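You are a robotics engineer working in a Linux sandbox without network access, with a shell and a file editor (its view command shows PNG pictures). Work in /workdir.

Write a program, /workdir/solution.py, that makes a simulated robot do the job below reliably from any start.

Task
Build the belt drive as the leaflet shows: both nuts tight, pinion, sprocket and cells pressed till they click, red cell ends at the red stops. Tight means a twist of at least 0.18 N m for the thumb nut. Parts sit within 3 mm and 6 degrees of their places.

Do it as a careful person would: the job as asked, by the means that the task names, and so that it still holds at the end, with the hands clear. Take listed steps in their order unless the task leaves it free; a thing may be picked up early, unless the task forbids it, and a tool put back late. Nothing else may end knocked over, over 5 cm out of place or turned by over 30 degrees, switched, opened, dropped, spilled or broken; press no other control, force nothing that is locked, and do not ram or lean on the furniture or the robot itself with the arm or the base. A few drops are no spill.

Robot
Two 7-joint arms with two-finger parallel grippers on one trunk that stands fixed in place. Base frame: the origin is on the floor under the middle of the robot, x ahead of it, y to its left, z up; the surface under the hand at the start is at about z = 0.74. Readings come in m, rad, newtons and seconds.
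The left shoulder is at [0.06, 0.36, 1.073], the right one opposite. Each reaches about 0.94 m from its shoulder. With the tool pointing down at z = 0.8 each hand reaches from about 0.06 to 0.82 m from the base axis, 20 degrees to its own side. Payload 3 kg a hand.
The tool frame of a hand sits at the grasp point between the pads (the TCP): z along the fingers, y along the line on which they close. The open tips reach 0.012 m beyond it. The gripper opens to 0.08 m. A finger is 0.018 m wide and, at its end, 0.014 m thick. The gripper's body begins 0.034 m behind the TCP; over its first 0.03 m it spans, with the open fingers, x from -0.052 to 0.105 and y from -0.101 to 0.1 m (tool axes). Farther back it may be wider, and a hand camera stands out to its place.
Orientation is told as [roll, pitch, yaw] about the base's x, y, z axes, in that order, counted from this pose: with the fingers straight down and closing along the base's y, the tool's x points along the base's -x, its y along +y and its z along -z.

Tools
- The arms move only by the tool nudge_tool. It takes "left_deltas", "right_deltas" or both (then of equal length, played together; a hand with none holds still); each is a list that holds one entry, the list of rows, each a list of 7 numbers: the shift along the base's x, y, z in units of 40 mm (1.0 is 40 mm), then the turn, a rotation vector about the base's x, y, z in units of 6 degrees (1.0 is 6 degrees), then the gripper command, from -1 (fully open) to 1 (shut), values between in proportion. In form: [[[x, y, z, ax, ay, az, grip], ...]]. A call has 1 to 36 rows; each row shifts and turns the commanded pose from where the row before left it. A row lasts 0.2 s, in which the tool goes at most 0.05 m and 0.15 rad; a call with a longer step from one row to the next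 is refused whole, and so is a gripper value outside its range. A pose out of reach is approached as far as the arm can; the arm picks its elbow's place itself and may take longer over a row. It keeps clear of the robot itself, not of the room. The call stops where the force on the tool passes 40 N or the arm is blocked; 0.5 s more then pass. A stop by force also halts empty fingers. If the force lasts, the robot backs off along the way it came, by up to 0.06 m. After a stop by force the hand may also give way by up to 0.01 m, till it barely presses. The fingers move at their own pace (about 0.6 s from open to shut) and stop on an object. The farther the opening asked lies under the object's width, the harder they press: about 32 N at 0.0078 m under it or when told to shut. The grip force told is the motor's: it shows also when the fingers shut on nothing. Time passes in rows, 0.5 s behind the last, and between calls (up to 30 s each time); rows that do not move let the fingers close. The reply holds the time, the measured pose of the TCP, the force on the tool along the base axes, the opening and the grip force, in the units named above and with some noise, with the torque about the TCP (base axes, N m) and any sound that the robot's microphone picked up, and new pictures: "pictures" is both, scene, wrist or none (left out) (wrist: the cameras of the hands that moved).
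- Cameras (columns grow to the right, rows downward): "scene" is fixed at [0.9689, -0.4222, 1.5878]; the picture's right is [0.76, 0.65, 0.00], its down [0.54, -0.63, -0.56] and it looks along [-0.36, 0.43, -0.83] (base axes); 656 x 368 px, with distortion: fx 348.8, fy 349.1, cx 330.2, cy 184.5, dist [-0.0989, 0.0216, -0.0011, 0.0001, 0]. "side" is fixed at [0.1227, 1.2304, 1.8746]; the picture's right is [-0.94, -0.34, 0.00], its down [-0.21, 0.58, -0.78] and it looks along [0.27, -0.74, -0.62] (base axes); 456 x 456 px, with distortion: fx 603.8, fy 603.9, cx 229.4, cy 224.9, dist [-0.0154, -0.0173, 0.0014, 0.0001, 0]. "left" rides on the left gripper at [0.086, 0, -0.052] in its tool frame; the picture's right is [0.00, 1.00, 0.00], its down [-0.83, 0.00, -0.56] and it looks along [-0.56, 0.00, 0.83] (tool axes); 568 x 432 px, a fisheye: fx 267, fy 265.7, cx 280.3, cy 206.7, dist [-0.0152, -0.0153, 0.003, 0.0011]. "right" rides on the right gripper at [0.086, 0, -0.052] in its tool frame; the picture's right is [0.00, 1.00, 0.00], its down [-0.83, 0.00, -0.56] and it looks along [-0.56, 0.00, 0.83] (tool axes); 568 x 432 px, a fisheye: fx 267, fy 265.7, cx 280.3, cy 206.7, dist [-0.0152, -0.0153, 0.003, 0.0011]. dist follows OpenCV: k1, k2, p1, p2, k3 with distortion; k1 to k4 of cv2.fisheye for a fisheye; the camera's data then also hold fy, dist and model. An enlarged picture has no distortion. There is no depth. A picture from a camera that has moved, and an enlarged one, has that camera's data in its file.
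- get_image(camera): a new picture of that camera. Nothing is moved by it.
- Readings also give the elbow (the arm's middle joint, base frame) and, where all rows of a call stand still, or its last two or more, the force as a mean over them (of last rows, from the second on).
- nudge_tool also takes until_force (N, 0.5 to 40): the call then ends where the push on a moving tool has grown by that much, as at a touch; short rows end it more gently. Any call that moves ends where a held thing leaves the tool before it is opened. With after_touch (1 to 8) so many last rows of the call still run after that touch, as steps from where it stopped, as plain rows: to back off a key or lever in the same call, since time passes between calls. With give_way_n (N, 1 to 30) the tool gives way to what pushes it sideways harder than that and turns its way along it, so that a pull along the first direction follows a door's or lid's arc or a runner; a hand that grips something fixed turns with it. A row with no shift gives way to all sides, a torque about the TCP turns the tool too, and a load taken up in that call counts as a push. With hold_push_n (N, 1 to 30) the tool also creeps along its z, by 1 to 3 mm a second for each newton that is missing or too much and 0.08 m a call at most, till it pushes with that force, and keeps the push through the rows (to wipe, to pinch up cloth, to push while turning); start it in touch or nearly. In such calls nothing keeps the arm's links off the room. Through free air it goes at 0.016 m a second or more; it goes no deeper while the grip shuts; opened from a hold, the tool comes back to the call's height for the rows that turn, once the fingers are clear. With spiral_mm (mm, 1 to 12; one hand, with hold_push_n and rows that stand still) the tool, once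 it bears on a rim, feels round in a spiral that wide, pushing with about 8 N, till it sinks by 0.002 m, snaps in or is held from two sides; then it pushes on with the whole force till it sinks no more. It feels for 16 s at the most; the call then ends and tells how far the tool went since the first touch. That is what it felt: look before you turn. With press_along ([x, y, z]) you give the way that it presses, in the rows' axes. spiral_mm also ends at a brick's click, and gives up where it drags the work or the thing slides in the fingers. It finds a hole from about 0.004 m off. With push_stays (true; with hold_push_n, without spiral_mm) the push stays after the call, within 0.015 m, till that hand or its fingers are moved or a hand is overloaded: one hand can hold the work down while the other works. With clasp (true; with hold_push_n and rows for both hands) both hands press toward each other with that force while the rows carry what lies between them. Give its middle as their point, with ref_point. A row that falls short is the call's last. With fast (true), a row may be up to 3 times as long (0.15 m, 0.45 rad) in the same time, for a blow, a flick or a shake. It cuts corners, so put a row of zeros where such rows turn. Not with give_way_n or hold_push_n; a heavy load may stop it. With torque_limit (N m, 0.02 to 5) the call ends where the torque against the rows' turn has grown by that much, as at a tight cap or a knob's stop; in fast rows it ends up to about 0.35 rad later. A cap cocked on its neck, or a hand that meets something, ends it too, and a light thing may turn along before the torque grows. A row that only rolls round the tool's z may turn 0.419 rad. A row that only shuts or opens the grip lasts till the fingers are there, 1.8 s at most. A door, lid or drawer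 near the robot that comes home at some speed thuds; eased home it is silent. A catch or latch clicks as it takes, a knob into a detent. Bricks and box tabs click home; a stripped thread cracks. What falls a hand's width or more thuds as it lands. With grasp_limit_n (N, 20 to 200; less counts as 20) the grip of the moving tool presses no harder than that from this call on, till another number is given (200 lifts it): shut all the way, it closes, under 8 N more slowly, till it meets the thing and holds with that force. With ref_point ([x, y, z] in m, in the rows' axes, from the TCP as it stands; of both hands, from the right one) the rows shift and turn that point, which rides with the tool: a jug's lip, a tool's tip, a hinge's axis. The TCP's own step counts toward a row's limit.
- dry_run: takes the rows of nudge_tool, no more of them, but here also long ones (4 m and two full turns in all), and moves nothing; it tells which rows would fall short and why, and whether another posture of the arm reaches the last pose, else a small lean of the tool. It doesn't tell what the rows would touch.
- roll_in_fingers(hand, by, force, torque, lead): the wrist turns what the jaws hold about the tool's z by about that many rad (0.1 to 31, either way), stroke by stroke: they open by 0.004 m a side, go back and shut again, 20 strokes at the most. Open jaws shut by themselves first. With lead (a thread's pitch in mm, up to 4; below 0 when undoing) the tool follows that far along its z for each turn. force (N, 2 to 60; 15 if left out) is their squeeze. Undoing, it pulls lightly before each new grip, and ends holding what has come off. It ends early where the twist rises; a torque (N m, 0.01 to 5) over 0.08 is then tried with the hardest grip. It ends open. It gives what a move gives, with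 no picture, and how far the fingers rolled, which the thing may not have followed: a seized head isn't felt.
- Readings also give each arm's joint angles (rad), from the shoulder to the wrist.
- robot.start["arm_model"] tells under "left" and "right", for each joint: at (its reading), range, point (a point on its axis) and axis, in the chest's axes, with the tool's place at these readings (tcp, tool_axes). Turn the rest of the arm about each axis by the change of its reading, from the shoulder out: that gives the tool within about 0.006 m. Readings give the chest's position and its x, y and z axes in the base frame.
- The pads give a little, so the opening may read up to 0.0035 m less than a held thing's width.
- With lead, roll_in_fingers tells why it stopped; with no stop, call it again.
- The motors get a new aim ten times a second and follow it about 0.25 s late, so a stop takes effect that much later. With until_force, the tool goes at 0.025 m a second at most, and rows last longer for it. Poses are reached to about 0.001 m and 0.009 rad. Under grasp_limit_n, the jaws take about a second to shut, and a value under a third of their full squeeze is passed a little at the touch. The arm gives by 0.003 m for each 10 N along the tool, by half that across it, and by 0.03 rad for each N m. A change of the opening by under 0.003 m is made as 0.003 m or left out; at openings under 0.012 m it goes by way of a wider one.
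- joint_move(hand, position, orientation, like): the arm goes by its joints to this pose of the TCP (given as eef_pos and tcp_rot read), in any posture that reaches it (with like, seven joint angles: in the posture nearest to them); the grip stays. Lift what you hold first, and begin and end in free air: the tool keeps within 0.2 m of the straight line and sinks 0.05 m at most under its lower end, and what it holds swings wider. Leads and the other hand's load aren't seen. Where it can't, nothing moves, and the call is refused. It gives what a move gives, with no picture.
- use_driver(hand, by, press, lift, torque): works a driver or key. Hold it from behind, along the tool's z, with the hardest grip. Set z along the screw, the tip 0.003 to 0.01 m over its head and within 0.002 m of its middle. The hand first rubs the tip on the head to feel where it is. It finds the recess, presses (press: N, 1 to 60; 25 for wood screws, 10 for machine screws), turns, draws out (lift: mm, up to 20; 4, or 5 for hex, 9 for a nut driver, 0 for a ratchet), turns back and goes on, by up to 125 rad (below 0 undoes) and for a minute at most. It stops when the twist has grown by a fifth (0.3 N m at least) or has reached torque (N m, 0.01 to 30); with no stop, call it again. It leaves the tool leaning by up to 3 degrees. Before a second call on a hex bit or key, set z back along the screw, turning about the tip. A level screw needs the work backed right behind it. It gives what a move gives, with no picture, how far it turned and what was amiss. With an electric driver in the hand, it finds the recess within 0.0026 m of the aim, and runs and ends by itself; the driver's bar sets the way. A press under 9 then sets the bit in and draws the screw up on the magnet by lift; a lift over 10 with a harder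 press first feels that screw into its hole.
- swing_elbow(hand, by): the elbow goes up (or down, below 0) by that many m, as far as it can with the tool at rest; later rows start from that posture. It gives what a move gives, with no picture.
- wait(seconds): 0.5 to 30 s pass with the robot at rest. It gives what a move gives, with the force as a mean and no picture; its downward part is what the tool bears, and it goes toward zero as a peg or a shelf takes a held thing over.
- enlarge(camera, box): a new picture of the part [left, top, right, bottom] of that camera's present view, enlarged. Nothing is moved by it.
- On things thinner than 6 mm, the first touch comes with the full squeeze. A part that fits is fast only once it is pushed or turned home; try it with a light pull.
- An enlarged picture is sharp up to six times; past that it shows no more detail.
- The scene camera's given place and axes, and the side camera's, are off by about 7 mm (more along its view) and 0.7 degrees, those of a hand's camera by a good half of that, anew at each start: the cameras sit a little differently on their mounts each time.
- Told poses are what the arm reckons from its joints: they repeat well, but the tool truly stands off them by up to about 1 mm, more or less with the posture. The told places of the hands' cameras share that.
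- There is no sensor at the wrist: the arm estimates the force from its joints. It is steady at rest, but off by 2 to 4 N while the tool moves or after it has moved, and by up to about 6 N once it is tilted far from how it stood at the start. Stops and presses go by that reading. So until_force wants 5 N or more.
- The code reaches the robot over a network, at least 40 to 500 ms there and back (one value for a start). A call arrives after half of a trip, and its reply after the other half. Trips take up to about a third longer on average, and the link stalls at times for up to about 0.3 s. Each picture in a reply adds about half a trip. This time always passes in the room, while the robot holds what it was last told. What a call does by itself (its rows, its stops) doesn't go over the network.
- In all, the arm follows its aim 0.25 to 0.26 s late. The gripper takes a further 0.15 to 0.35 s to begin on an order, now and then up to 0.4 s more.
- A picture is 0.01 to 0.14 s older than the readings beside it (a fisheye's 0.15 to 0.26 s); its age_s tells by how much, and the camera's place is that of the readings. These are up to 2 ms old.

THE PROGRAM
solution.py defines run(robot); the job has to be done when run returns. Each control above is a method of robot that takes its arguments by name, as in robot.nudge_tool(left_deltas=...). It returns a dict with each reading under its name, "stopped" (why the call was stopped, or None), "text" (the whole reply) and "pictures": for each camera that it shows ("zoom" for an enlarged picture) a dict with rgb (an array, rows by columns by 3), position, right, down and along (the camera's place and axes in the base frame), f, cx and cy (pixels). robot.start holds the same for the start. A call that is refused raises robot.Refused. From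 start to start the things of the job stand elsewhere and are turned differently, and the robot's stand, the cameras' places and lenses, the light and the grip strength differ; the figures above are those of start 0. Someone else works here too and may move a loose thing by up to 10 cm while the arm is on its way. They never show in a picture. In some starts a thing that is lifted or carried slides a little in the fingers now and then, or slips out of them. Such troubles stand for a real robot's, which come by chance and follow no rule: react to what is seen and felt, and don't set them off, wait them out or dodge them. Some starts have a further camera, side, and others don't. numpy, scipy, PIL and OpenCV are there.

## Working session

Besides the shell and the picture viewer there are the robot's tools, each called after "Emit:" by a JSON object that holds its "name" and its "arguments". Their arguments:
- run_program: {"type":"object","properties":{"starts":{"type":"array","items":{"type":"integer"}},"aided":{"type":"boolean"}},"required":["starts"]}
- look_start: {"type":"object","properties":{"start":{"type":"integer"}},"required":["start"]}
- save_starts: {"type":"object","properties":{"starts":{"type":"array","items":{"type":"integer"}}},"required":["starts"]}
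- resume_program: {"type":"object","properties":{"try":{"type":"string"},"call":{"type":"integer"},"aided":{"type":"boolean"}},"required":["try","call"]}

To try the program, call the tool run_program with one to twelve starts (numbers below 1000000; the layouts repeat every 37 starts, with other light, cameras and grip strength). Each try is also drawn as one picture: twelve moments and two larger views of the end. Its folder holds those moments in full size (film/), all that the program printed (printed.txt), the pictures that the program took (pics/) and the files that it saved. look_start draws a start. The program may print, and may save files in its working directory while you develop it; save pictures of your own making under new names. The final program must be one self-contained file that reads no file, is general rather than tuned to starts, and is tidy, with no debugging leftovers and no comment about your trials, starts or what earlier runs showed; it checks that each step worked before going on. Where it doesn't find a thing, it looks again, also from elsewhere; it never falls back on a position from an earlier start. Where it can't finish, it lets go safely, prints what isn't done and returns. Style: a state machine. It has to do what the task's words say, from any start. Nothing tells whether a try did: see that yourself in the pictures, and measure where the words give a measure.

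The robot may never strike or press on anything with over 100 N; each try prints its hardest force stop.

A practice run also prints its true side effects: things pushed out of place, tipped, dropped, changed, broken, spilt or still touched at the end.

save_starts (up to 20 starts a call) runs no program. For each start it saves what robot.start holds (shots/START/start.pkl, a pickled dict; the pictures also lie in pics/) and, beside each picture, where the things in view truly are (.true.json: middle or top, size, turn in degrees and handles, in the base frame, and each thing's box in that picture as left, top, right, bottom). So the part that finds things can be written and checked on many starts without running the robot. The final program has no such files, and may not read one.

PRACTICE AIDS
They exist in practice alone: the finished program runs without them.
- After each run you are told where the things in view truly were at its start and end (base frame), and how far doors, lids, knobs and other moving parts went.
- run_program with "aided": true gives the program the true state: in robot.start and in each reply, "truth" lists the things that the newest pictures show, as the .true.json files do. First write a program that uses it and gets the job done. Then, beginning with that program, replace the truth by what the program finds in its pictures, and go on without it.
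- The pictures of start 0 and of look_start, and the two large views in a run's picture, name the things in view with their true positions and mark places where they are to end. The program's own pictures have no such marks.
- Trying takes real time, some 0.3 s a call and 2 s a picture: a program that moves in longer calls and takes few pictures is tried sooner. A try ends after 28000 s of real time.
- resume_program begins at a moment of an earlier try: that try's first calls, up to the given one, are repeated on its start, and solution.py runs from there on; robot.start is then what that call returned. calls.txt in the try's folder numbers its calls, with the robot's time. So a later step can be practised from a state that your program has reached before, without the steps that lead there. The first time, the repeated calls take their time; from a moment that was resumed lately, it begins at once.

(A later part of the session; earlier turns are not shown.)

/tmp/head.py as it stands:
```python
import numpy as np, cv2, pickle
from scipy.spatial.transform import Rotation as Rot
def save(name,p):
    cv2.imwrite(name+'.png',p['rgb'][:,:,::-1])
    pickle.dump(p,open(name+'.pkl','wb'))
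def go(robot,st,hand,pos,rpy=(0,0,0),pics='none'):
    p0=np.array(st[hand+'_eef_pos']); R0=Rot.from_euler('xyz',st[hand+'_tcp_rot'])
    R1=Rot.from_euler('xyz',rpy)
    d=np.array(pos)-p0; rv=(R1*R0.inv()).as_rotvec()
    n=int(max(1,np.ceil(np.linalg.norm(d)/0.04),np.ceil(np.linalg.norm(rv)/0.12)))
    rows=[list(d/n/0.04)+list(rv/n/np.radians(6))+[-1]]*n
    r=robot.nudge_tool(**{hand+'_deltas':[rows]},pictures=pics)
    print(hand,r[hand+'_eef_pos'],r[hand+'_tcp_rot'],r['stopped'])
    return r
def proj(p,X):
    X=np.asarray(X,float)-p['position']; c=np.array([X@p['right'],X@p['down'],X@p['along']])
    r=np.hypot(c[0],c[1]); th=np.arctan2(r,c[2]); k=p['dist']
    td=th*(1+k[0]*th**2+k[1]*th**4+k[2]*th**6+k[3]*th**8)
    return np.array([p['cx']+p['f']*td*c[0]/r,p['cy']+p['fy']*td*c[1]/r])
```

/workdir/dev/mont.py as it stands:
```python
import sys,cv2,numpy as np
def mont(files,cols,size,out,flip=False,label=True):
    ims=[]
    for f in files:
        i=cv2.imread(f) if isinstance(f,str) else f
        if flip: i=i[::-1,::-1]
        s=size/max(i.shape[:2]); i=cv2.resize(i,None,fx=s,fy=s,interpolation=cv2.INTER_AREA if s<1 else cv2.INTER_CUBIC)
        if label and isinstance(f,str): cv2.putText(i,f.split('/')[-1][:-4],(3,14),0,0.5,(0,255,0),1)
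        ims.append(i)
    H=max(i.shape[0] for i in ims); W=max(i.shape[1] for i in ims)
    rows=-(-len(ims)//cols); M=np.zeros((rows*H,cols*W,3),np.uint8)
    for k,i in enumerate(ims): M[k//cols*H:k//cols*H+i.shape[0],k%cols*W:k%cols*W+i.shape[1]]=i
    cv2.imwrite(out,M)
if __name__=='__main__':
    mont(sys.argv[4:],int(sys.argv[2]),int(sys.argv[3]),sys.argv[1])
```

View /tmp/m1.png

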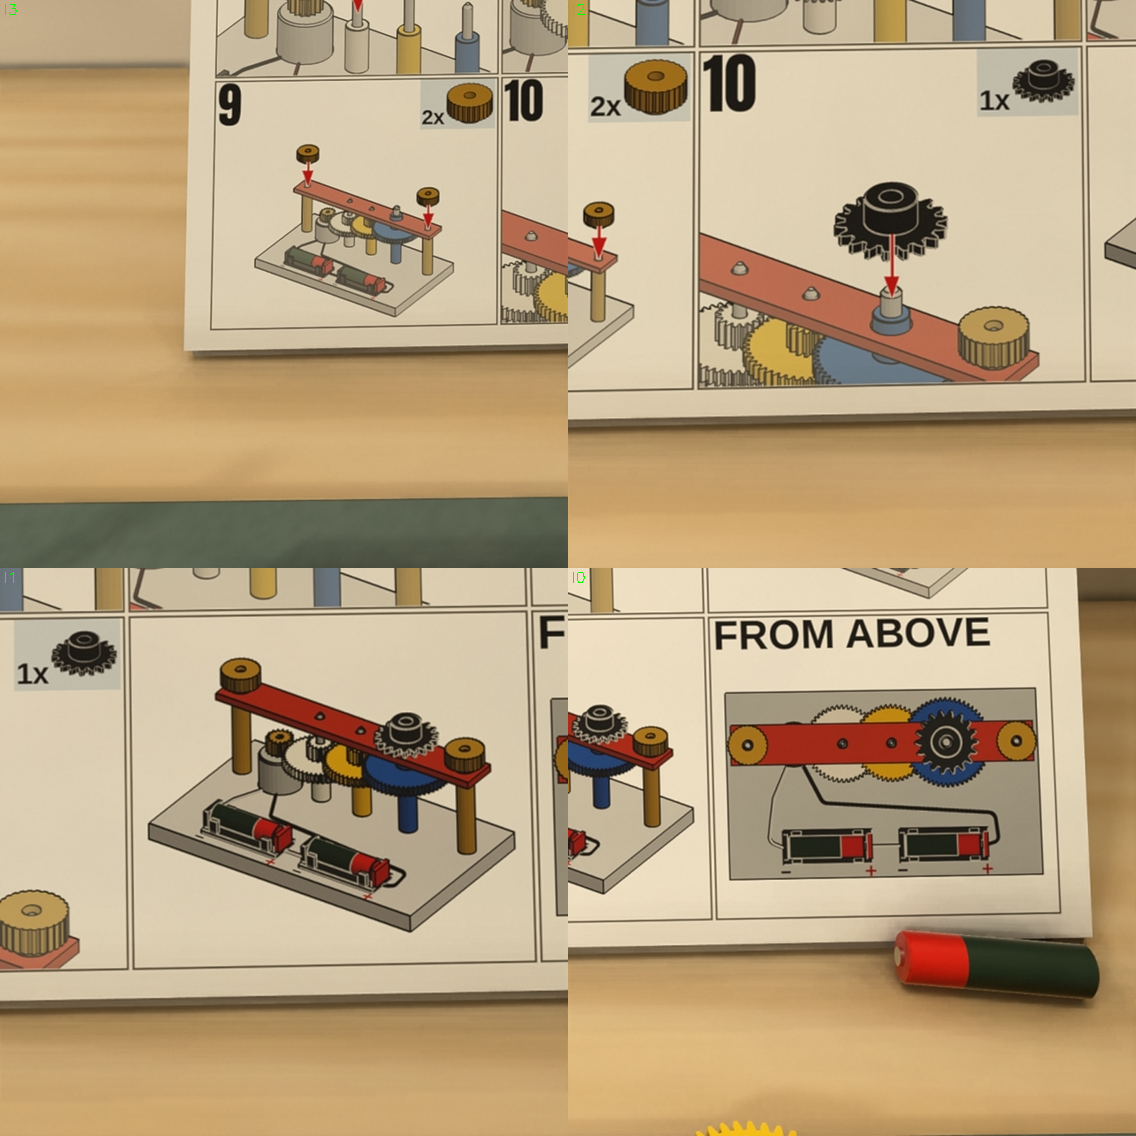

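View /tmp/m2.png

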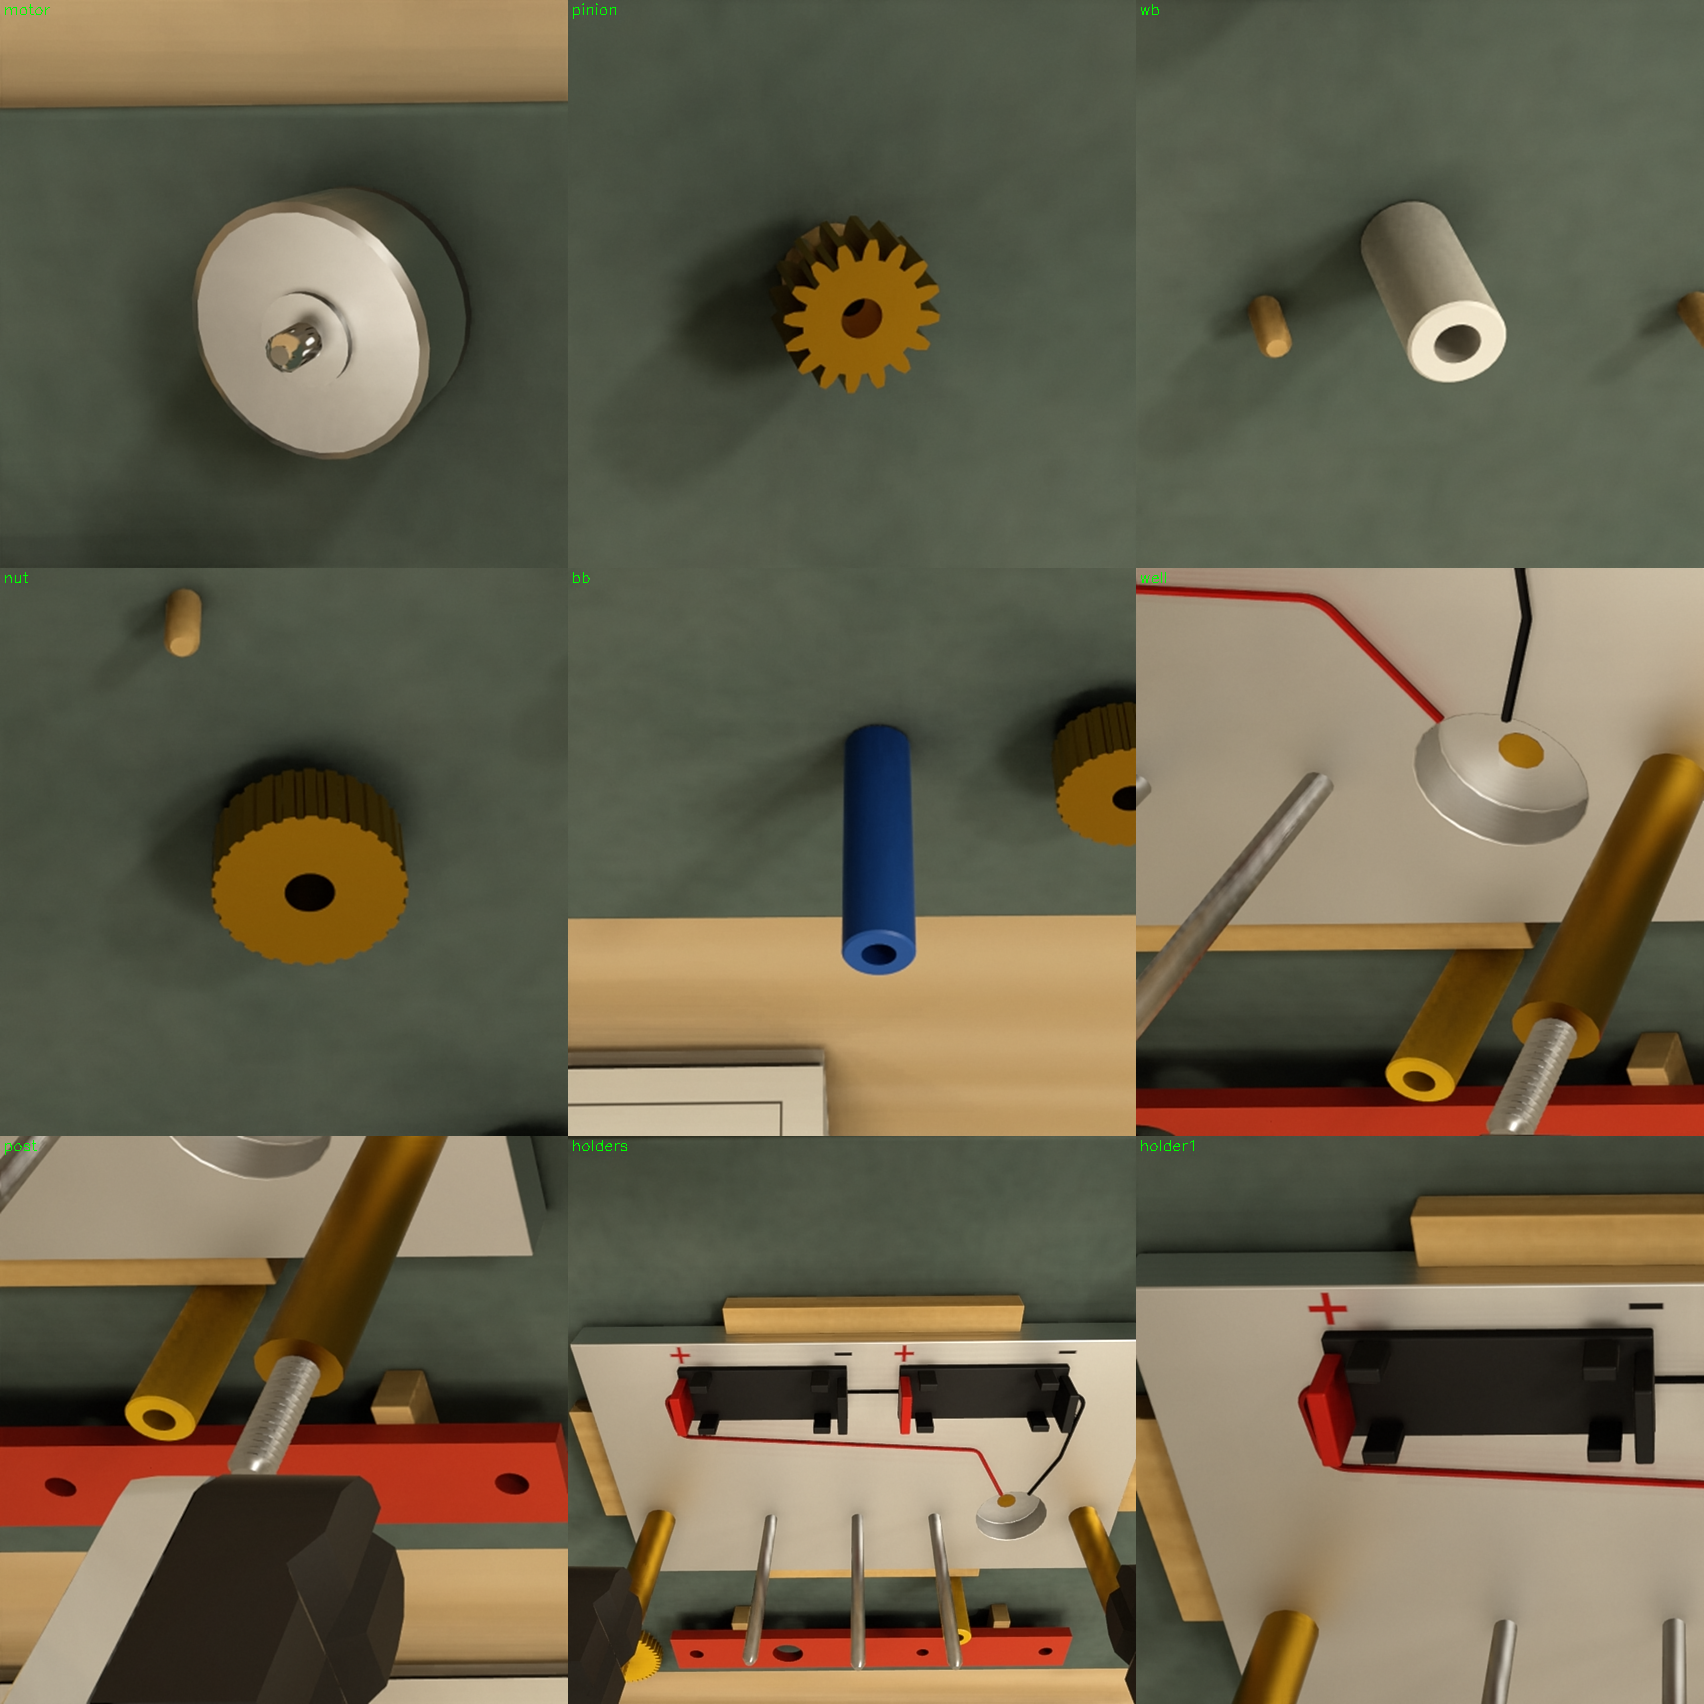

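View /tmp/m3.png

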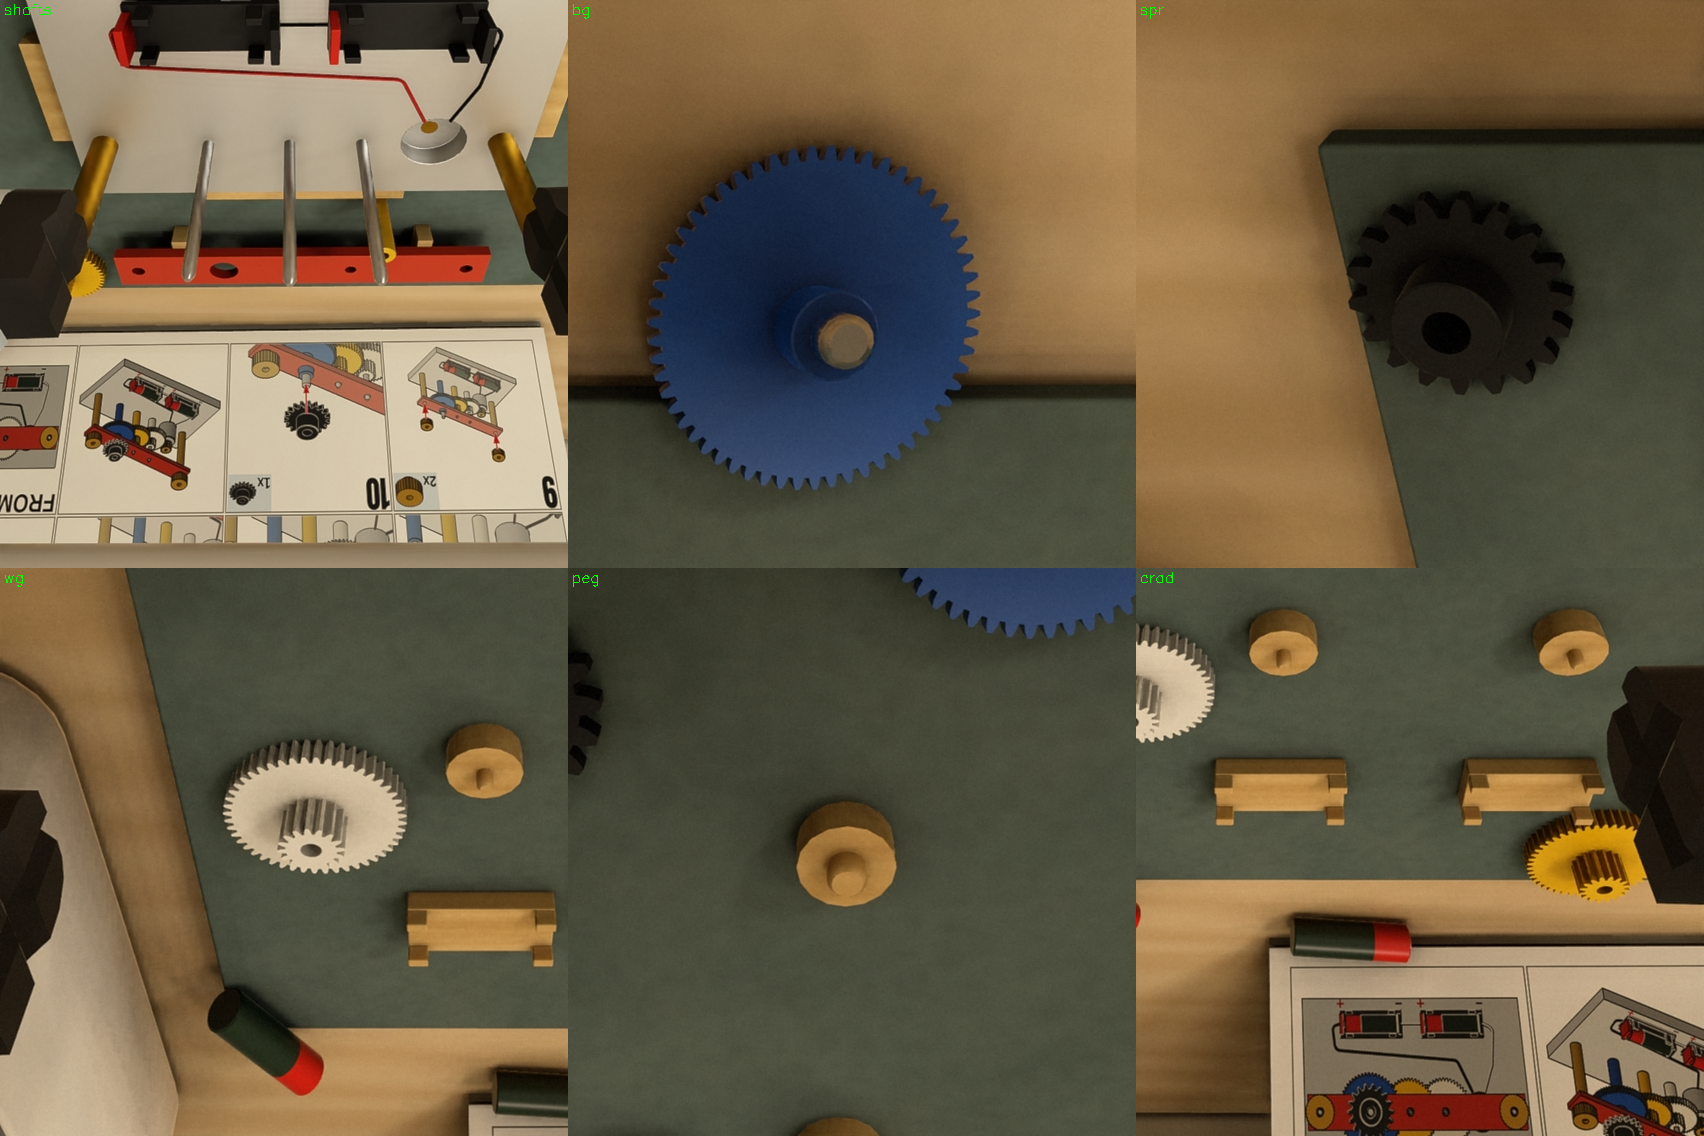

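```bash
cd /workdir && python3 -c "
import sys; sys.path.append('/workdir/dev')
from mont import mont
import cv2,pickle
ims=[]
for s in range(0,30):
    i=cv2.imread(f'shots/{s}/pics/000_right.png')[60:360,84:568].copy(); cv2.putText(i,str(s),(3,20),0,0.7,(0,255,0),2); ims.append(i)
mont(ims,5,380,'/tmp/m1.png')
for s in range(37):
    d=pickle.load(open(f'shots/{s}/start.pkl','rb'))
    print(s,d['left_eef_pos'],d['right_eef_pos'],d['chest position'],d['pictures']['left']['rgb'].shape,d['pictures']['left']['f'],d['pictures']['right']['f'],d['pictures']['left']['model'],d['pictures']['scene']['position'],len(d['pictures'])) if s%3==0 else 0
"
```

```text
0 [0.5594, 0.2254, 1.0394] [0.4666, -0.2296, 1.0887] [-0.0001, -0.0, 1.0729] (432, 568, 3) 267.0 267.0 fisheye [ 0.9689 -0.4222  1.5878] 4
3 [0.6596, 0.2228, 1.064] [0.5145, -0.2076, 1.0267] [0.0, -0.0, 1.0729] (432, 568, 3) 267.0 267.0 fisheye [ 0.8509 -0.4729  1.6282] 4
6 [0.5932, 0.2276, 1.0612] [0.5175, -0.2818, 1.0028] [-0.0, 0.0001, 1.0729] (432, 568, 3) 267.0 267.0 fisheye [0.3923 0.7335 1.3773] 4
9 [0.5149, 0.177, 0.9947] [0.5675, -0.3178, 1.0683] [0.0002, 0.0, 1.0729] (432, 568, 3) 267.0 267.0 fisheye [0.8996 0.5938 1.4112] 4
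12 [0.4948, 0.3686, 1.0393] [0.5101, -0.1378, 0.9906] [-0.0001, -0.0001, 1.0729] (432, 568, 3) 267.0 267.0 fisheye [0.8967 0.7548 1.3573] 4
15 [0.493, 0.2502, 1.0826] [0.4988, -0.2024, 1.02] [0.0, 0.0001, 1.0729] (432, 568, 3) 267.0 267.0 fisheye [0.588  0.8114 1.8443] 4
18 [0.4689, 0.2464, 1.0464] [0.537, -0.1566, 1.0624] [0.0, -0.0, 1.073] (432, 568, 3) 267.0 267.0 fisheye [0.7205 0.5177 1.6055] 4
21 [0.4823, 0.3047, 1.06] [0.5931, -0.1131, 1.0973] [0.0, 0.0001, 1.073] (432, 568, 3) 267.0 267.0 fisheye [0.741  0.7956 1.4344] 4
24 [0.6001, 0.1175, 1.0206] [0.4723, -0.326, 1.0845] [0.0001, -0.0, 1.073] (432, 568, 3) 267.0 267.0 fisheye [0.8719 0.3863 1.665 ] 4
27 [0.6357, 0.2806, 0.9917] [0.5866, -0.2606, 1.0926] [-0.0001, -0.0, 1.073] (432, 568, 3) 267.0 267.0 fisheye [ 0.8703 -0.3881  1.6757] 4
30 [0.6423, 0.1258, 1.0035] [0.5566, -0.3409, 1.06] [-0.0, 0.0, 1.073] (432, 568, 3) 267.0 267.0 fisheye [0.9564 0.3615 1.5608] 4
33 [0.5463, 0.2008, 1.0259] [0.5717, -0.2744, 0.9897] [0.0001, 0.0001, 1.0729] (432, 568, 3) 267.0 267.0 fisheye [0.9583 0.4083 1.6206] 4
36 [0.4897, 0.3279, 1.0318] [0.4997, -0.1868, 1.0522] [0.0, 0.0001, 1.0729] (432, 568, 3) 267.0 267.0 fisheye [0.725  0.5    1.5971] 4
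```

View /tmp/m1.png

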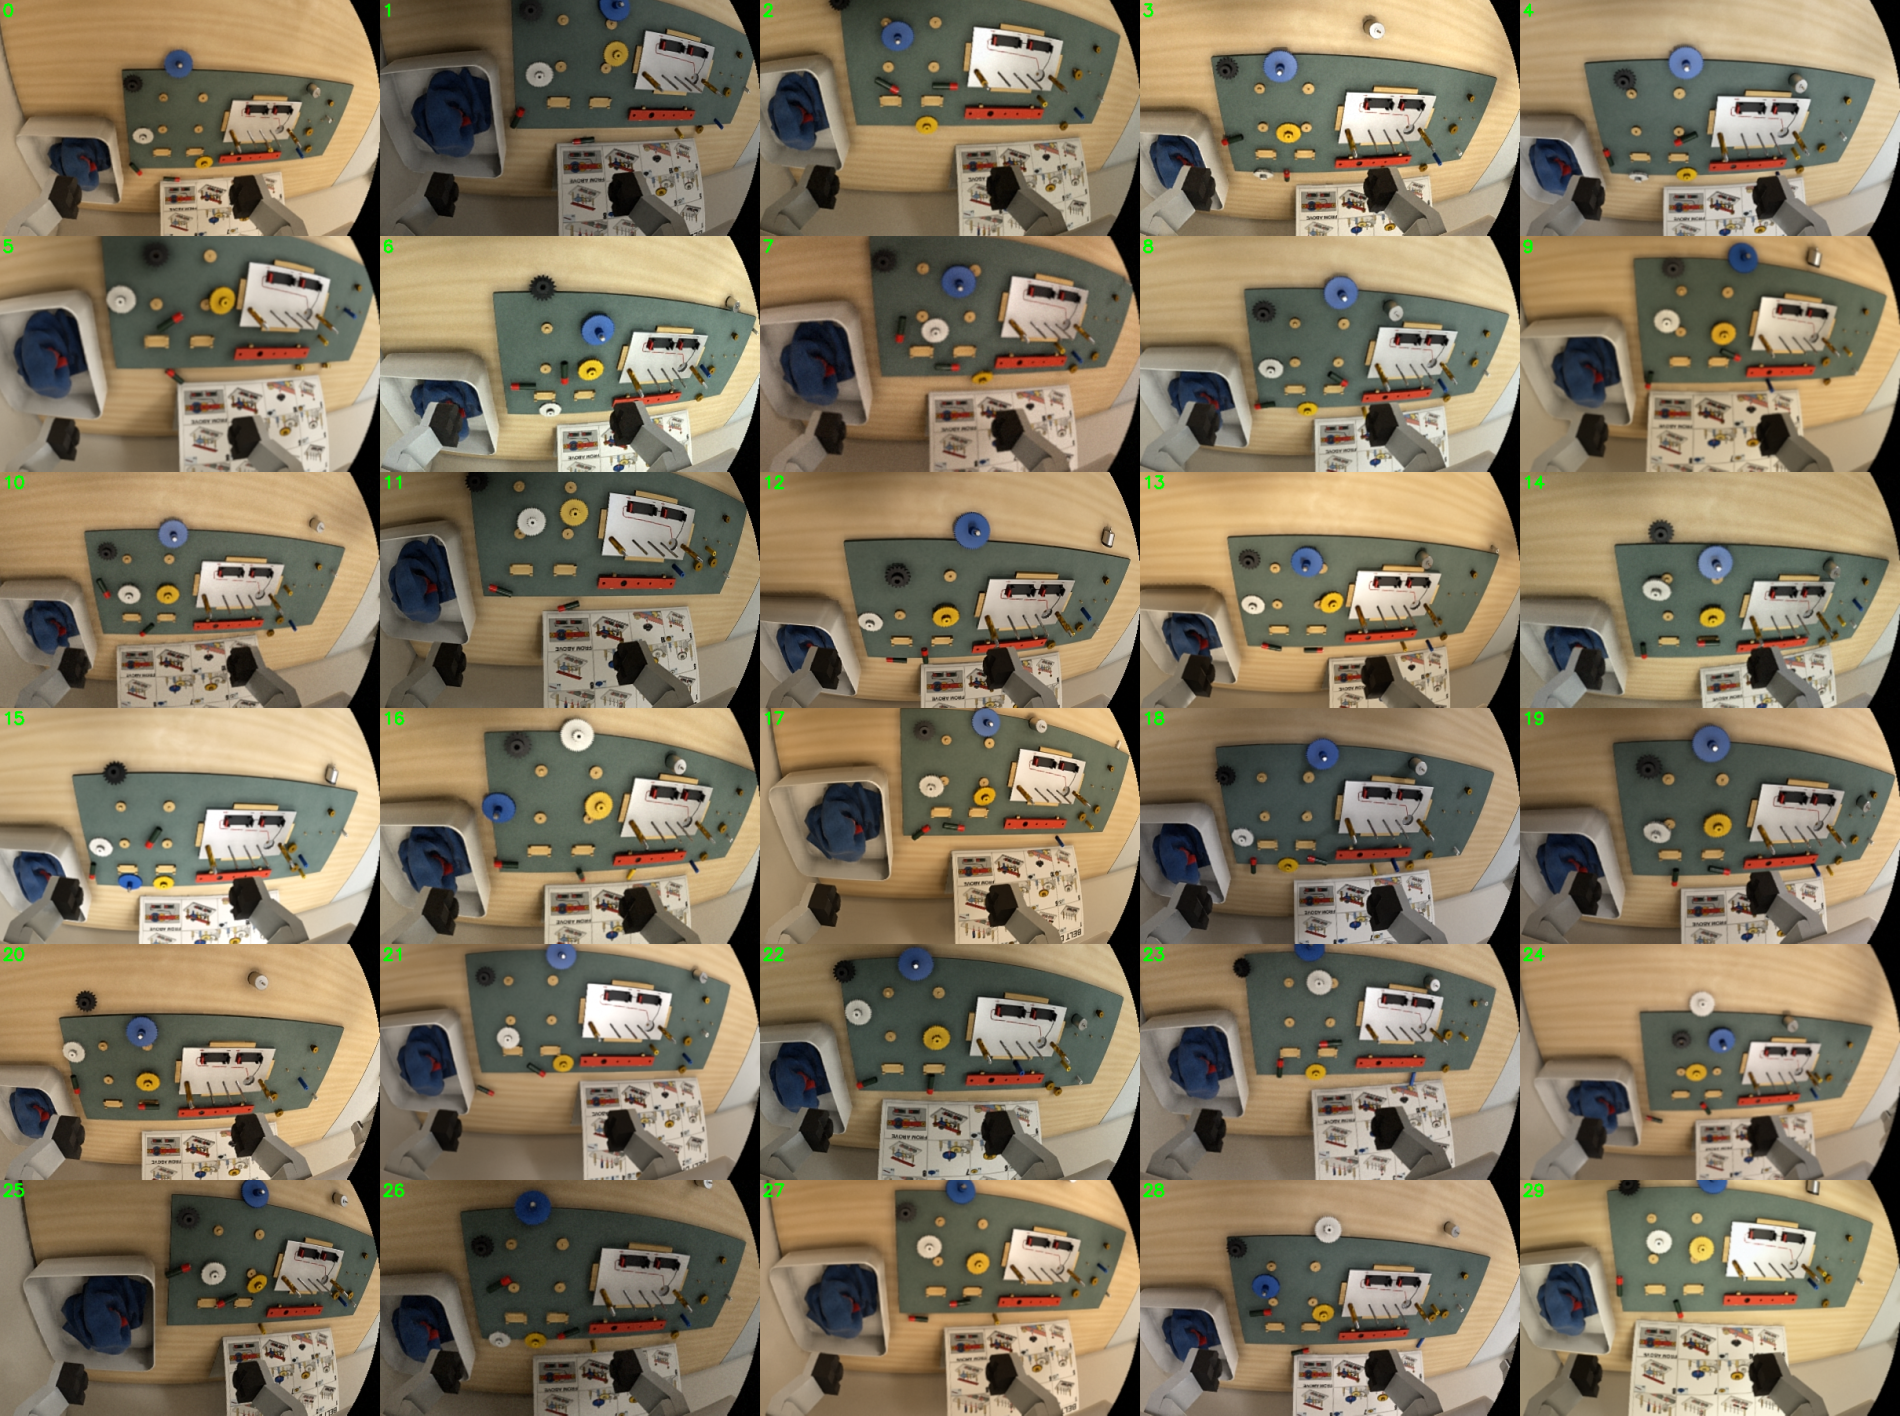

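```bash
cd /workdir && cat > dev/kin.py <<'E'
import numpy as np,pickle
from scipy.spatial.transform import Rotation as Rot
d=pickle.load(open('/workdir/shots/0/start.pkl','rb'))
m=d['arm_model']['left']
def fk(m,q):
    R=np.eye(3); t=np.zeros(3); P=[]
    for i in range(7):
        a=np.array(m['axis'][i]); p=np.array(m['point'][i]); Ri=Rot.from_rotvec(a/np.linalg.norm(a)*(q[i]-m['at'][i])).as_matrix()
        P.append(R@p+t)
        t=R@(p-Ri@p)+t; R=R@Ri
    return R@np.array(m['tcp'])+t+[0,0,1.0729],R@np.array(m['tool_axes']).T
print(fk(m,[0.499, 0.709, 0.101, 1.3, -0.333, 0.859, 0.747]))
print(fk(m,[0.319, 0.579, 0.192, 1.567, -0.122, 1.002, 0.548]))
E
python3 dev/kin.py
cat /tmp/head.py > solution.py; cat >> solution.py <<'E'
import time,os
def zoom(robot,hand,p,X,half,name):
    u=proj(p,X); b=[u[0]-half,u[1]-half,u[0]+half,u[1]+half]
    r=robot.enlarge(camera=hand,box=[float(x) for x in b]); q=r['pictures']['zoom']; q['state']={k:v for k,v in r.items() if k not in('pictures','truth')}; q['full']=p; save(name,q); print(name,r['text'],q['f'],r.keys())
RD=np.diag([-1.,1,-1])
def run(robot):
    t0=time.time()
    print(os.getcwd(),os.path.exists('/workdir/dev/kin.py'))
    st=robot.start
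    st=go(robot,st,'right',[0.45,-0.4,1.1])
    C=np.array([0.658,0.043,0.775])
    V=[(0,0,0,.26),(0,0.5,0,.26),(0,-0.3,0,.28),(0,0.2,-0.8,.26),(0,0,-1.5,.26),(0,0.3,0.8,.26),(0,0.1,1.5,.28),(0,-0.2,-0.9,.26)]
    for k,(r,p,y,dist) in enumerate(V):
        R=Rot.from_euler('xyz',[r,p,y]).as_matrix()@RD
        cam=C-R@np.array([-0.56,0,0.83])*dist
        tcp=cam-R@np.array([0.086,0,-0.052])
        st=go(robot,st,'left',tcp,(r,p,y))
        st=robot.nudge_tool(left_deltas=[[[0,0,0,0,0,0,-1]]*2],pictures='wrist')
        pic=st['pictures']['left']; pic['state']={k:v for k,v in st.items() if k not in('pictures','truth')}
        zoom(robot,'left',pic,C,125,'v%d'%k)
        R=Rot.from_euler('xyz',[r,p,y]).as_matrix()@RD
        zoom(robot,'left',pic,[0.625,0.01,0.77],50,'h%d'%k)
        zoom(robot,'left',pic,[0.69,0.10,0.795],60,'p%d'%k)
        print('wall',time.time()-t0)
    st=go(robot,st,'left',[0.5,0.2,1.0],(0,0,0))
    for g in (1,0.6,0):
        st=robot.nudge_tool(left_deltas=[[[0,0,0,0,0,0,g]]*4],pictures='wrist'); print(st['text'])
        pic=st['pictures']['left']; pic['state']={k:v for k,v in st.items() if k not in('pictures','truth')}
        zoom(robot,'left',pic,st['left_eef_pos'],75,'g%d'%(g*10))
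    print('wall',time.time()-t0)
E
```

```text
(array([ 0.7412669 , -0.04921929,  1.00031147]), array([[-9.38627228e-01,  2.76040396e-03,  3.44922190e-01],
       [ 2.27228706e-03,  9.99995768e-01, -1.81945723e-03],
       [-3.44925750e-01, -9.24033308e-04, -9.38629529e-01]]))
(array([0.67964238, 0.04020382, 0.95082747]), array([[-0.99998914, -0.00228608,  0.00406236],
       [-0.00230316,  0.9999885 , -0.00420753],
       [-0.0040527 , -0.00421684, -0.99998291]]))
```

Emit:
{"name": "run_program", "arguments": {"starts": [0], "aided": true}}

```text
start 0: the program ran to its end; ended at 57 s after 48 calls; force stops 0; side effects: none; picture: runs/007_start0/film.png
truly, at the start (base frame, m): can motor middle [0.558, 0.167, 0.771], turned 162.0 degrees; white bush middle [0.649, 0.286, 0.762], turned 85.0 degrees; white gear middle [0.701, -0.258, 0.757], turned -87.0 degrees; yellow bush middle [0.736, 0.08, 0.766], turned -179.0 degrees; yellow gear middle [0.799, -0.095, 0.757], turned -116.0 degrees; blue bush middle [0.773, 0.218, 0.77], turned -54.0 degrees; blue gear middle [0.518, -0.183, 0.763], turned -2.0 degrees; gear bridge middle [0.78, 0.043, 0.761], turned -90.0 degrees; motor pinion middle [0.595, 0.268, 0.762], turned -90.0 degrees; thumb nut middle [0.696, 0.224, 0.756], turned -13.0 degrees; thumb nut middle [0.769, 0.262, 0.756], turned 117.0 degrees; chain sprocket middle [0.564, -0.275, 0.756], turned -89.0 degrees; cell middle [0.877, -0.18, 0.747], turned 83.0 degrees; cell middle [0.82, -0.283, 0.756], turned 29.0 degrees; drive plate middle [0.658, 0.043, 0.792], turned -90.0 degrees; belt drive work board middle [0.68, 0.043, 0.751], turned -90.0 degrees
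truly, at the end (base frame, m): can motor middle [0.558, 0.167, 0.771], turned 162.0 degrees; white bush middle [0.649, 0.286, 0.762], turned 85.0 degrees; white gear middle [0.701, -0.258, 0.757], turned -87.0 degrees; yellow bush middle [0.736, 0.08, 0.766], turned -179.0 degrees; yellow gear middle [0.799, -0.095, 0.757], turned -116.0 degrees; blue bush middle [0.773, 0.218, 0.77], turned -54.0 degrees; blue gear middle [0.518, -0.183, 0.763], turned -2.0 degrees; gear bridge middle [0.78, 0.043, 0.761], turned -90.0 degrees; motor pinion middle [0.595, 0.268, 0.762], turned -90.0 degrees; thumb nut middle [0.696, 0.224, 0.756], turned -13.0 degrees; thumb nut middle [0.769, 0.262, 0.756], turned 117.0 degrees; chain sprocket middle [0.564, -0.275, 0.756], turned -89.0 degrees; cell middle [0.877, -0.18, 0.747], turned 83.0 degrees; cell middle [0.82, -0.283, 0.756], turned 29.0 degrees; drive plate middle [0.658, 0.043, 0.792], turned -90.0 degrees; belt drive work board middle [0.68, 0.043, 0.751], turned -90.0 degrees
0.36, -0.04, 0.11]
right_width: 0.08
right_grasp_force: 0.1
right_joint angles: [0.026, -0.506, -0.115, 2.498, -0.061, 1.148, -0.051]
right_elbow: [-0.0208, -0.372, 1.3891]
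left joints allow a turn about the tool's z of: [4.014, -1.745]
chest position: [-0.0001, -0.0, 1.0729]
chest axes: [[1.0, 0.0, 0.0], [0.0, 1.0, 0.0], [0.0, 0.0, 1.0]]
g10 2.75 times; it has an f, cx and cy of its own 734.4 dict_keys(['stopped', 'text', '2.75 times; it has an f, cx and cy of its own', 'truth', 'pictures'])
time_s: 54.0
left_eef_pos: [0.5001, 0.1998, 0.9997]
left_tcp_rot: [-0.003, -0.005, -0.005]
left_force: [-0.6, -0.8, -0.6]
left_mean force: [-0.59, -0.81, -0.64]
left_moment: [0.06, -0.06, 0.11]
left_width: 0.016
left_grasp_force: 0.0
left_joint angles: [0.124, -0.148, 0.223, 2.435, 0.045, 0.845, 0.309]
left_elbow: [0.0899, 0.338, 1.3969]
right_eef_pos: [0.4497, -0.4002, 1.1]
right_tcp_rot: [0.0, 0.0, 0.0]
right_force: [-0.4, 2.9, 0.5]
right_mean force: [-0.4, 2.93, 0.46]
right_moment: [-0.38, -0.06, 0.12]
right_width: 0.08
right_grasp_force: 0.0
right_joint angles: [0.026, -0.506, -0.115, 2.498, -0.061, 1.148, -0.051]
right_elbow: [-0.0208, -0.372, 1.3891]
left joints allow a turn about the tool's z of: [4.014, -1.745]
chest position: [-0.0001, -0.0, 1.0729]
chest axes: [[1.0, 0.0, 0.0], [0.0, 1.0, 0.0], [0.0, 0.0, 1.0]]
g6 2.75 times; it has an f, cx and cy of its own 734.4 dict_keys(['stopped', 'text', '2.75 times; it has an f, cx and cy of its own', 'truth', 'pictures'])
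time_s: 56.5
left_eef_pos: [0.5001, 0.1998, 0.9997]
left_tcp_rot: [-0.003, -0.005, -0.005]
left_force: [-0.6, -0.9, -0.6]
left_mean force: [-0.6, -0.86, -0.61]
left_moment: [0.08, -0.07, 0.1]
left_width: 0.04
left_grasp_force: 0.0
left_joint angles: [0.124, -0.148, 0.223, 2.435, 0.045, 0.845, 0.309]
left_elbow: [0.0899, 0.338, 1.3969]
right_eef_pos: [0.4497, -0.4002, 1.1001]
right_tcp_rot: [0.0, 0.0, 0.0]
right_force: [-0.4, 2.9, 0.4]
right_mean force: [-0.36, 2.89, 0.47]
right_moment: [-0.38, -0.03, 0.13]
right_width: 0.08
right_grasp_force: 0.0
right_joint angles: [0.026, -0.506, -0.115, 2.498, -0.061, 1.148, -0.051]
right_elbow: [-0.0208, -0.372, 1.3891]
left joints allow a turn about the tool's z of: [4.014, -1.745]
chest position: [-0.0001, -0.0, 1.0729]
chest axes: [[1.0, 0.0, 0.0], [0.0, 1.0, 0.0], [0.0, 0.0, 1.0]]
g0 2.75 times; it has an f, cx and cy of its own 734.4 dict_keys(['stopped', 'text', '2.75 times; it has an f, cx and cy of its own', 'truth', 'pictures'])
wall 79.64395141601562
```

```bash
cd /workdir; cat runs/007*/printed.txt | head -80
```

```text
/workdir/runs/007_start0 True
right [0.4496, -0.4007, 1.0998] [0.004, 0.0, 0.0] None
left [0.5985, 0.0421, 0.9396] [0.002, 0.002, 0.0] None
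v0 1.89 times; it has an f, cx and cy of its own 504.7 dict_keys(['stopped', 'text', '1.89 times; it has an f, cx and cy of its own', 'truth', 'pictures'])
h0 5.28 times; it has an f, cx and cy of its own 1409.1 dict_keys(['stopped', 'text', '5.28 times; it has an f, cx and cy of its own', 'truth', 'pictures'])
p0 4.19 times; it has an f, cx and cy of its own 1118.5 dict_keys(['stopped', 'text', '4.19 times; it has an f, cx and cy of its own', 'truth', 'pictures'])
wall 9.136646509170532
left [0.6848, 0.0435, 0.9473] [-0.002, 0.499, -0.003] None
v1 1.89 times; it has an f, cx and cy of its own 504.7 dict_keys(['stopped', 'text', '1.89 times; it has an f, cx and cy of its own', 'truth', 'pictures'])
h1 5.28 times; it has an f, cx and cy of its own 1409.1 dict_keys(['stopped', 'text', '5.28 times; it has an f, cx and cy of its own', 'truth', 'pictures'])
p1 4.16 times; it has an f, cx and cy of its own 1109.7 dict_keys(['stopped', 'text', '4.16 times; it has an f, cx and cy of its own', 'truth', 'pictures'])
wall 16.13883113861084
left [0.5367, 0.0432, 0.9271] [0.0, -0.305, 0.004] None
v2 1.89 times; it has an f, cx and cy of its own 504.3 dict_keys(['stopped', 'text', '1.89 times; it has an f, cx and cy of its own', 'truth', 'pictures'])
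h2 5.32 times; it has an f, cx and cy of its own 1419.7 dict_keys(['stopped', 'text', '5.32 times; it has an f, cx and cy of its own', 'truth', 'pictures'])
p2 4.27 times; it has an f, cx and cy of its own 1138.9 dict_keys(['stopped', 'text', '4.27 times; it has an f, cx and cy of its own', 'truth', 'pictures'])
wall 23.566510677337646
left [0.6397, 0.0618, 0.9482] [-0.007, 0.197, -0.801] None
v3 1.89 times; it has an f, cx and cy of its own 505.6 dict_keys(['stopped', 'text', '1.89 times; it has an f, cx and cy of its own', 'truth', 'pictures'])
h3 5.32 times; it has an f, cx and cy of its own 1419.7 dict_keys(['stopped', 'text', '5.32 times; it has an f, cx and cy of its own', 'truth', 'pictures'])
p3 4.17 times; it has an f, cx and cy of its own 1114.1 dict_keys(['stopped', 'text', '4.17 times; it has an f, cx and cy of its own', 'truth', 'pictures'])
wall 30.93177843093872
left [0.6541, 0.1021, 0.938] [0.003, 0.004, -1.501] None
v4 1.89 times; it has an f, cx and cy of its own 504.3 dict_keys(['stopped', 'text', '1.89 times; it has an f, cx and cy of its own', 'truth', 'pictures'])
h4 5.34 times; it has an f, cx and cy of its own 1425.2 dict_keys(['stopped', 'text', '5.34 times; it has an f, cx and cy of its own', 'truth', 'pictures'])
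p4 4.25 times; it has an f, cx and cy of its own 1135.5 dict_keys(['stopped', 'text', '4.25 times; it has an f, cx and cy of its own', 'truth', 'pictures'])
wall 39.38237190246582
left [0.6521, 0.0351, 0.9481] [-0.002, 0.3, 0.796] None
v5 1.89 times; it has an f, cx and cy of its own 505.0 dict_keys(['stopped', 'text', '1.89 times; it has an f, cx and cy of its own', 'truth', 'pictures'])
h5 5.30 times; it has an f, cx and cy of its own 1416.2 dict_keys(['stopped', 'text', '5.30 times; it has an f, cx and cy of its own', 'truth', 'pictures'])
p5 4.15 times; it has an f, cx and cy of its own 1108.6 dict_keys(['stopped', 'text', '4.15 times; it has an f, cx and cy of its own', 'truth', 'pictures'])
wall 49.20908570289612
left [0.6548, -0.0086, 0.9623] [0.002, 0.094, 1.503] None
v6 1.89 times; it has an f, cx and cy of its own 505.0 dict_keys(['stopped', 'text', '1.89 times; it has an f, cx and cy of its own', 'truth', 'pictures'])
h6 5.29 times; it has an f, cx and cy of its own 1412.6 dict_keys(['stopped', 'text', '5.29 times; it has an f, cx and cy of its own', 'truth', 'pictures'])
p6 4.24 times; it has an f, cx and cy of its own 1133.2 dict_keys(['stopped', 'text', '4.24 times; it has an f, cx and cy of its own', 'truth', 'pictures'])
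wall 56.33019280433655
left [0.6022, 0.1132, 0.9246] [-0.001, -0.198, -0.899] None
v7 1.89 times; it has an f, cx and cy of its own 505.6 dict_keys(['stopped', 'text', '1.89 times; it has an f, cx and cy of its own', 'truth', 'pictures'])
h7 5.32 times; it has an f, cx and cy of its own 1421.5 dict_keys(['stopped', 'text', '5.32 times; it has an f, cx and cy of its own', 'truth', 'pictures'])
p7 4.21 times; it has an f, cx and cy of its own 1123.0 dict_keys(['stopped', 'text', '4.21 times; it has an f, cx and cy of its own', 'truth', 'pictures'])
wall 66.28956198692322
left [0.5, 0.1999, 0.9995] [-0.005, -0.005, -0.003] None
time_s: 51.3
left_eef_pos: [0.5001, 0.1998, 0.9997]
left_tcp_rot: [-0.003, -0.005, -0.005]
left_force: [-0.6, -0.8, -0.7]
left_mean force: [-0.68, -0.88, -0.46]
left_moment: [0.06, -0.06, 0.11]
left_width: 0.0
left_grasp_force: 24.8
left_joint angles: [0.124, -0.148, 0.223, 2.435, 0.045, 0.845, 0.309]
left_elbow: [0.0899, 0.338, 1.3969]
right_eef_pos: [0.4497, -0.4002, 1.1]
right_tcp_rot: [0.0, 0.0, 0.0]
right_force: [-0.4, 2.8, 0.5]
right_mean force: [-0.4, 2.91, 0.46]
right_moment: [-0.36, -0.04, 0.11]
right_width: 0.08
right_grasp_force: 0.1
right_joint angles: [0.026, -0.506, -0.115, 2.498, -0.061, 1.148, -0.051]
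right_elbow: [-0.0208, -0.372, 1.3891]
left joints allow a turn about the tool's z of: [4.014, -1.745]
chest position: [-0.0001, -0.0, 1.0729]
chest axes: [[1.0, 0.0, 0.0], [0.0, 1.0, 0.0], [0.0, 0.0, 1.0]]
g10 2.75 times; it has an f, cx and cy of its own 734.4 dict_keys(['stopped', 'text', '2.75 times; it has an f, cx and cy of its own', 'truth', 'pictures'])
time_s: 54.0
left_eef_pos: [0.5001, 0.1998, 0.9997]
left_tcp_rot: [-0.003, -0.005, -0.005]
left_force: [-0.6, -0.8, -0.6]
left_mean force: [-0.59, -0.81, -0.64]
left_moment: [0.06, -0.06, 0.11]
left_width: 0.016
left_grasp_force: 0.0
left_joint angles: [0.124, -0.148, 0.223, 2.435, 0.045, 0.845, 0.309]
left_elbow: [0.0899, 0.338, 1.3969]
right_eef_pos: [0.4497, -0.4002, 1.1]
right_tcp_rot: [0.0, 0.0, 0.0]
right_force: [-0.4, 2.9, 0.5]
right_mean force: [-0.4, 2.93, 0.46]
```

```bash
cd /workdir/runs/007_start0; python3 /workdir/dev/mont.py /tmp/m1.png 3 568 v1.png h0.png p0.png v4.png h4.png p4.png g10.png g6.png g0.png
```

```text
(no output)
```

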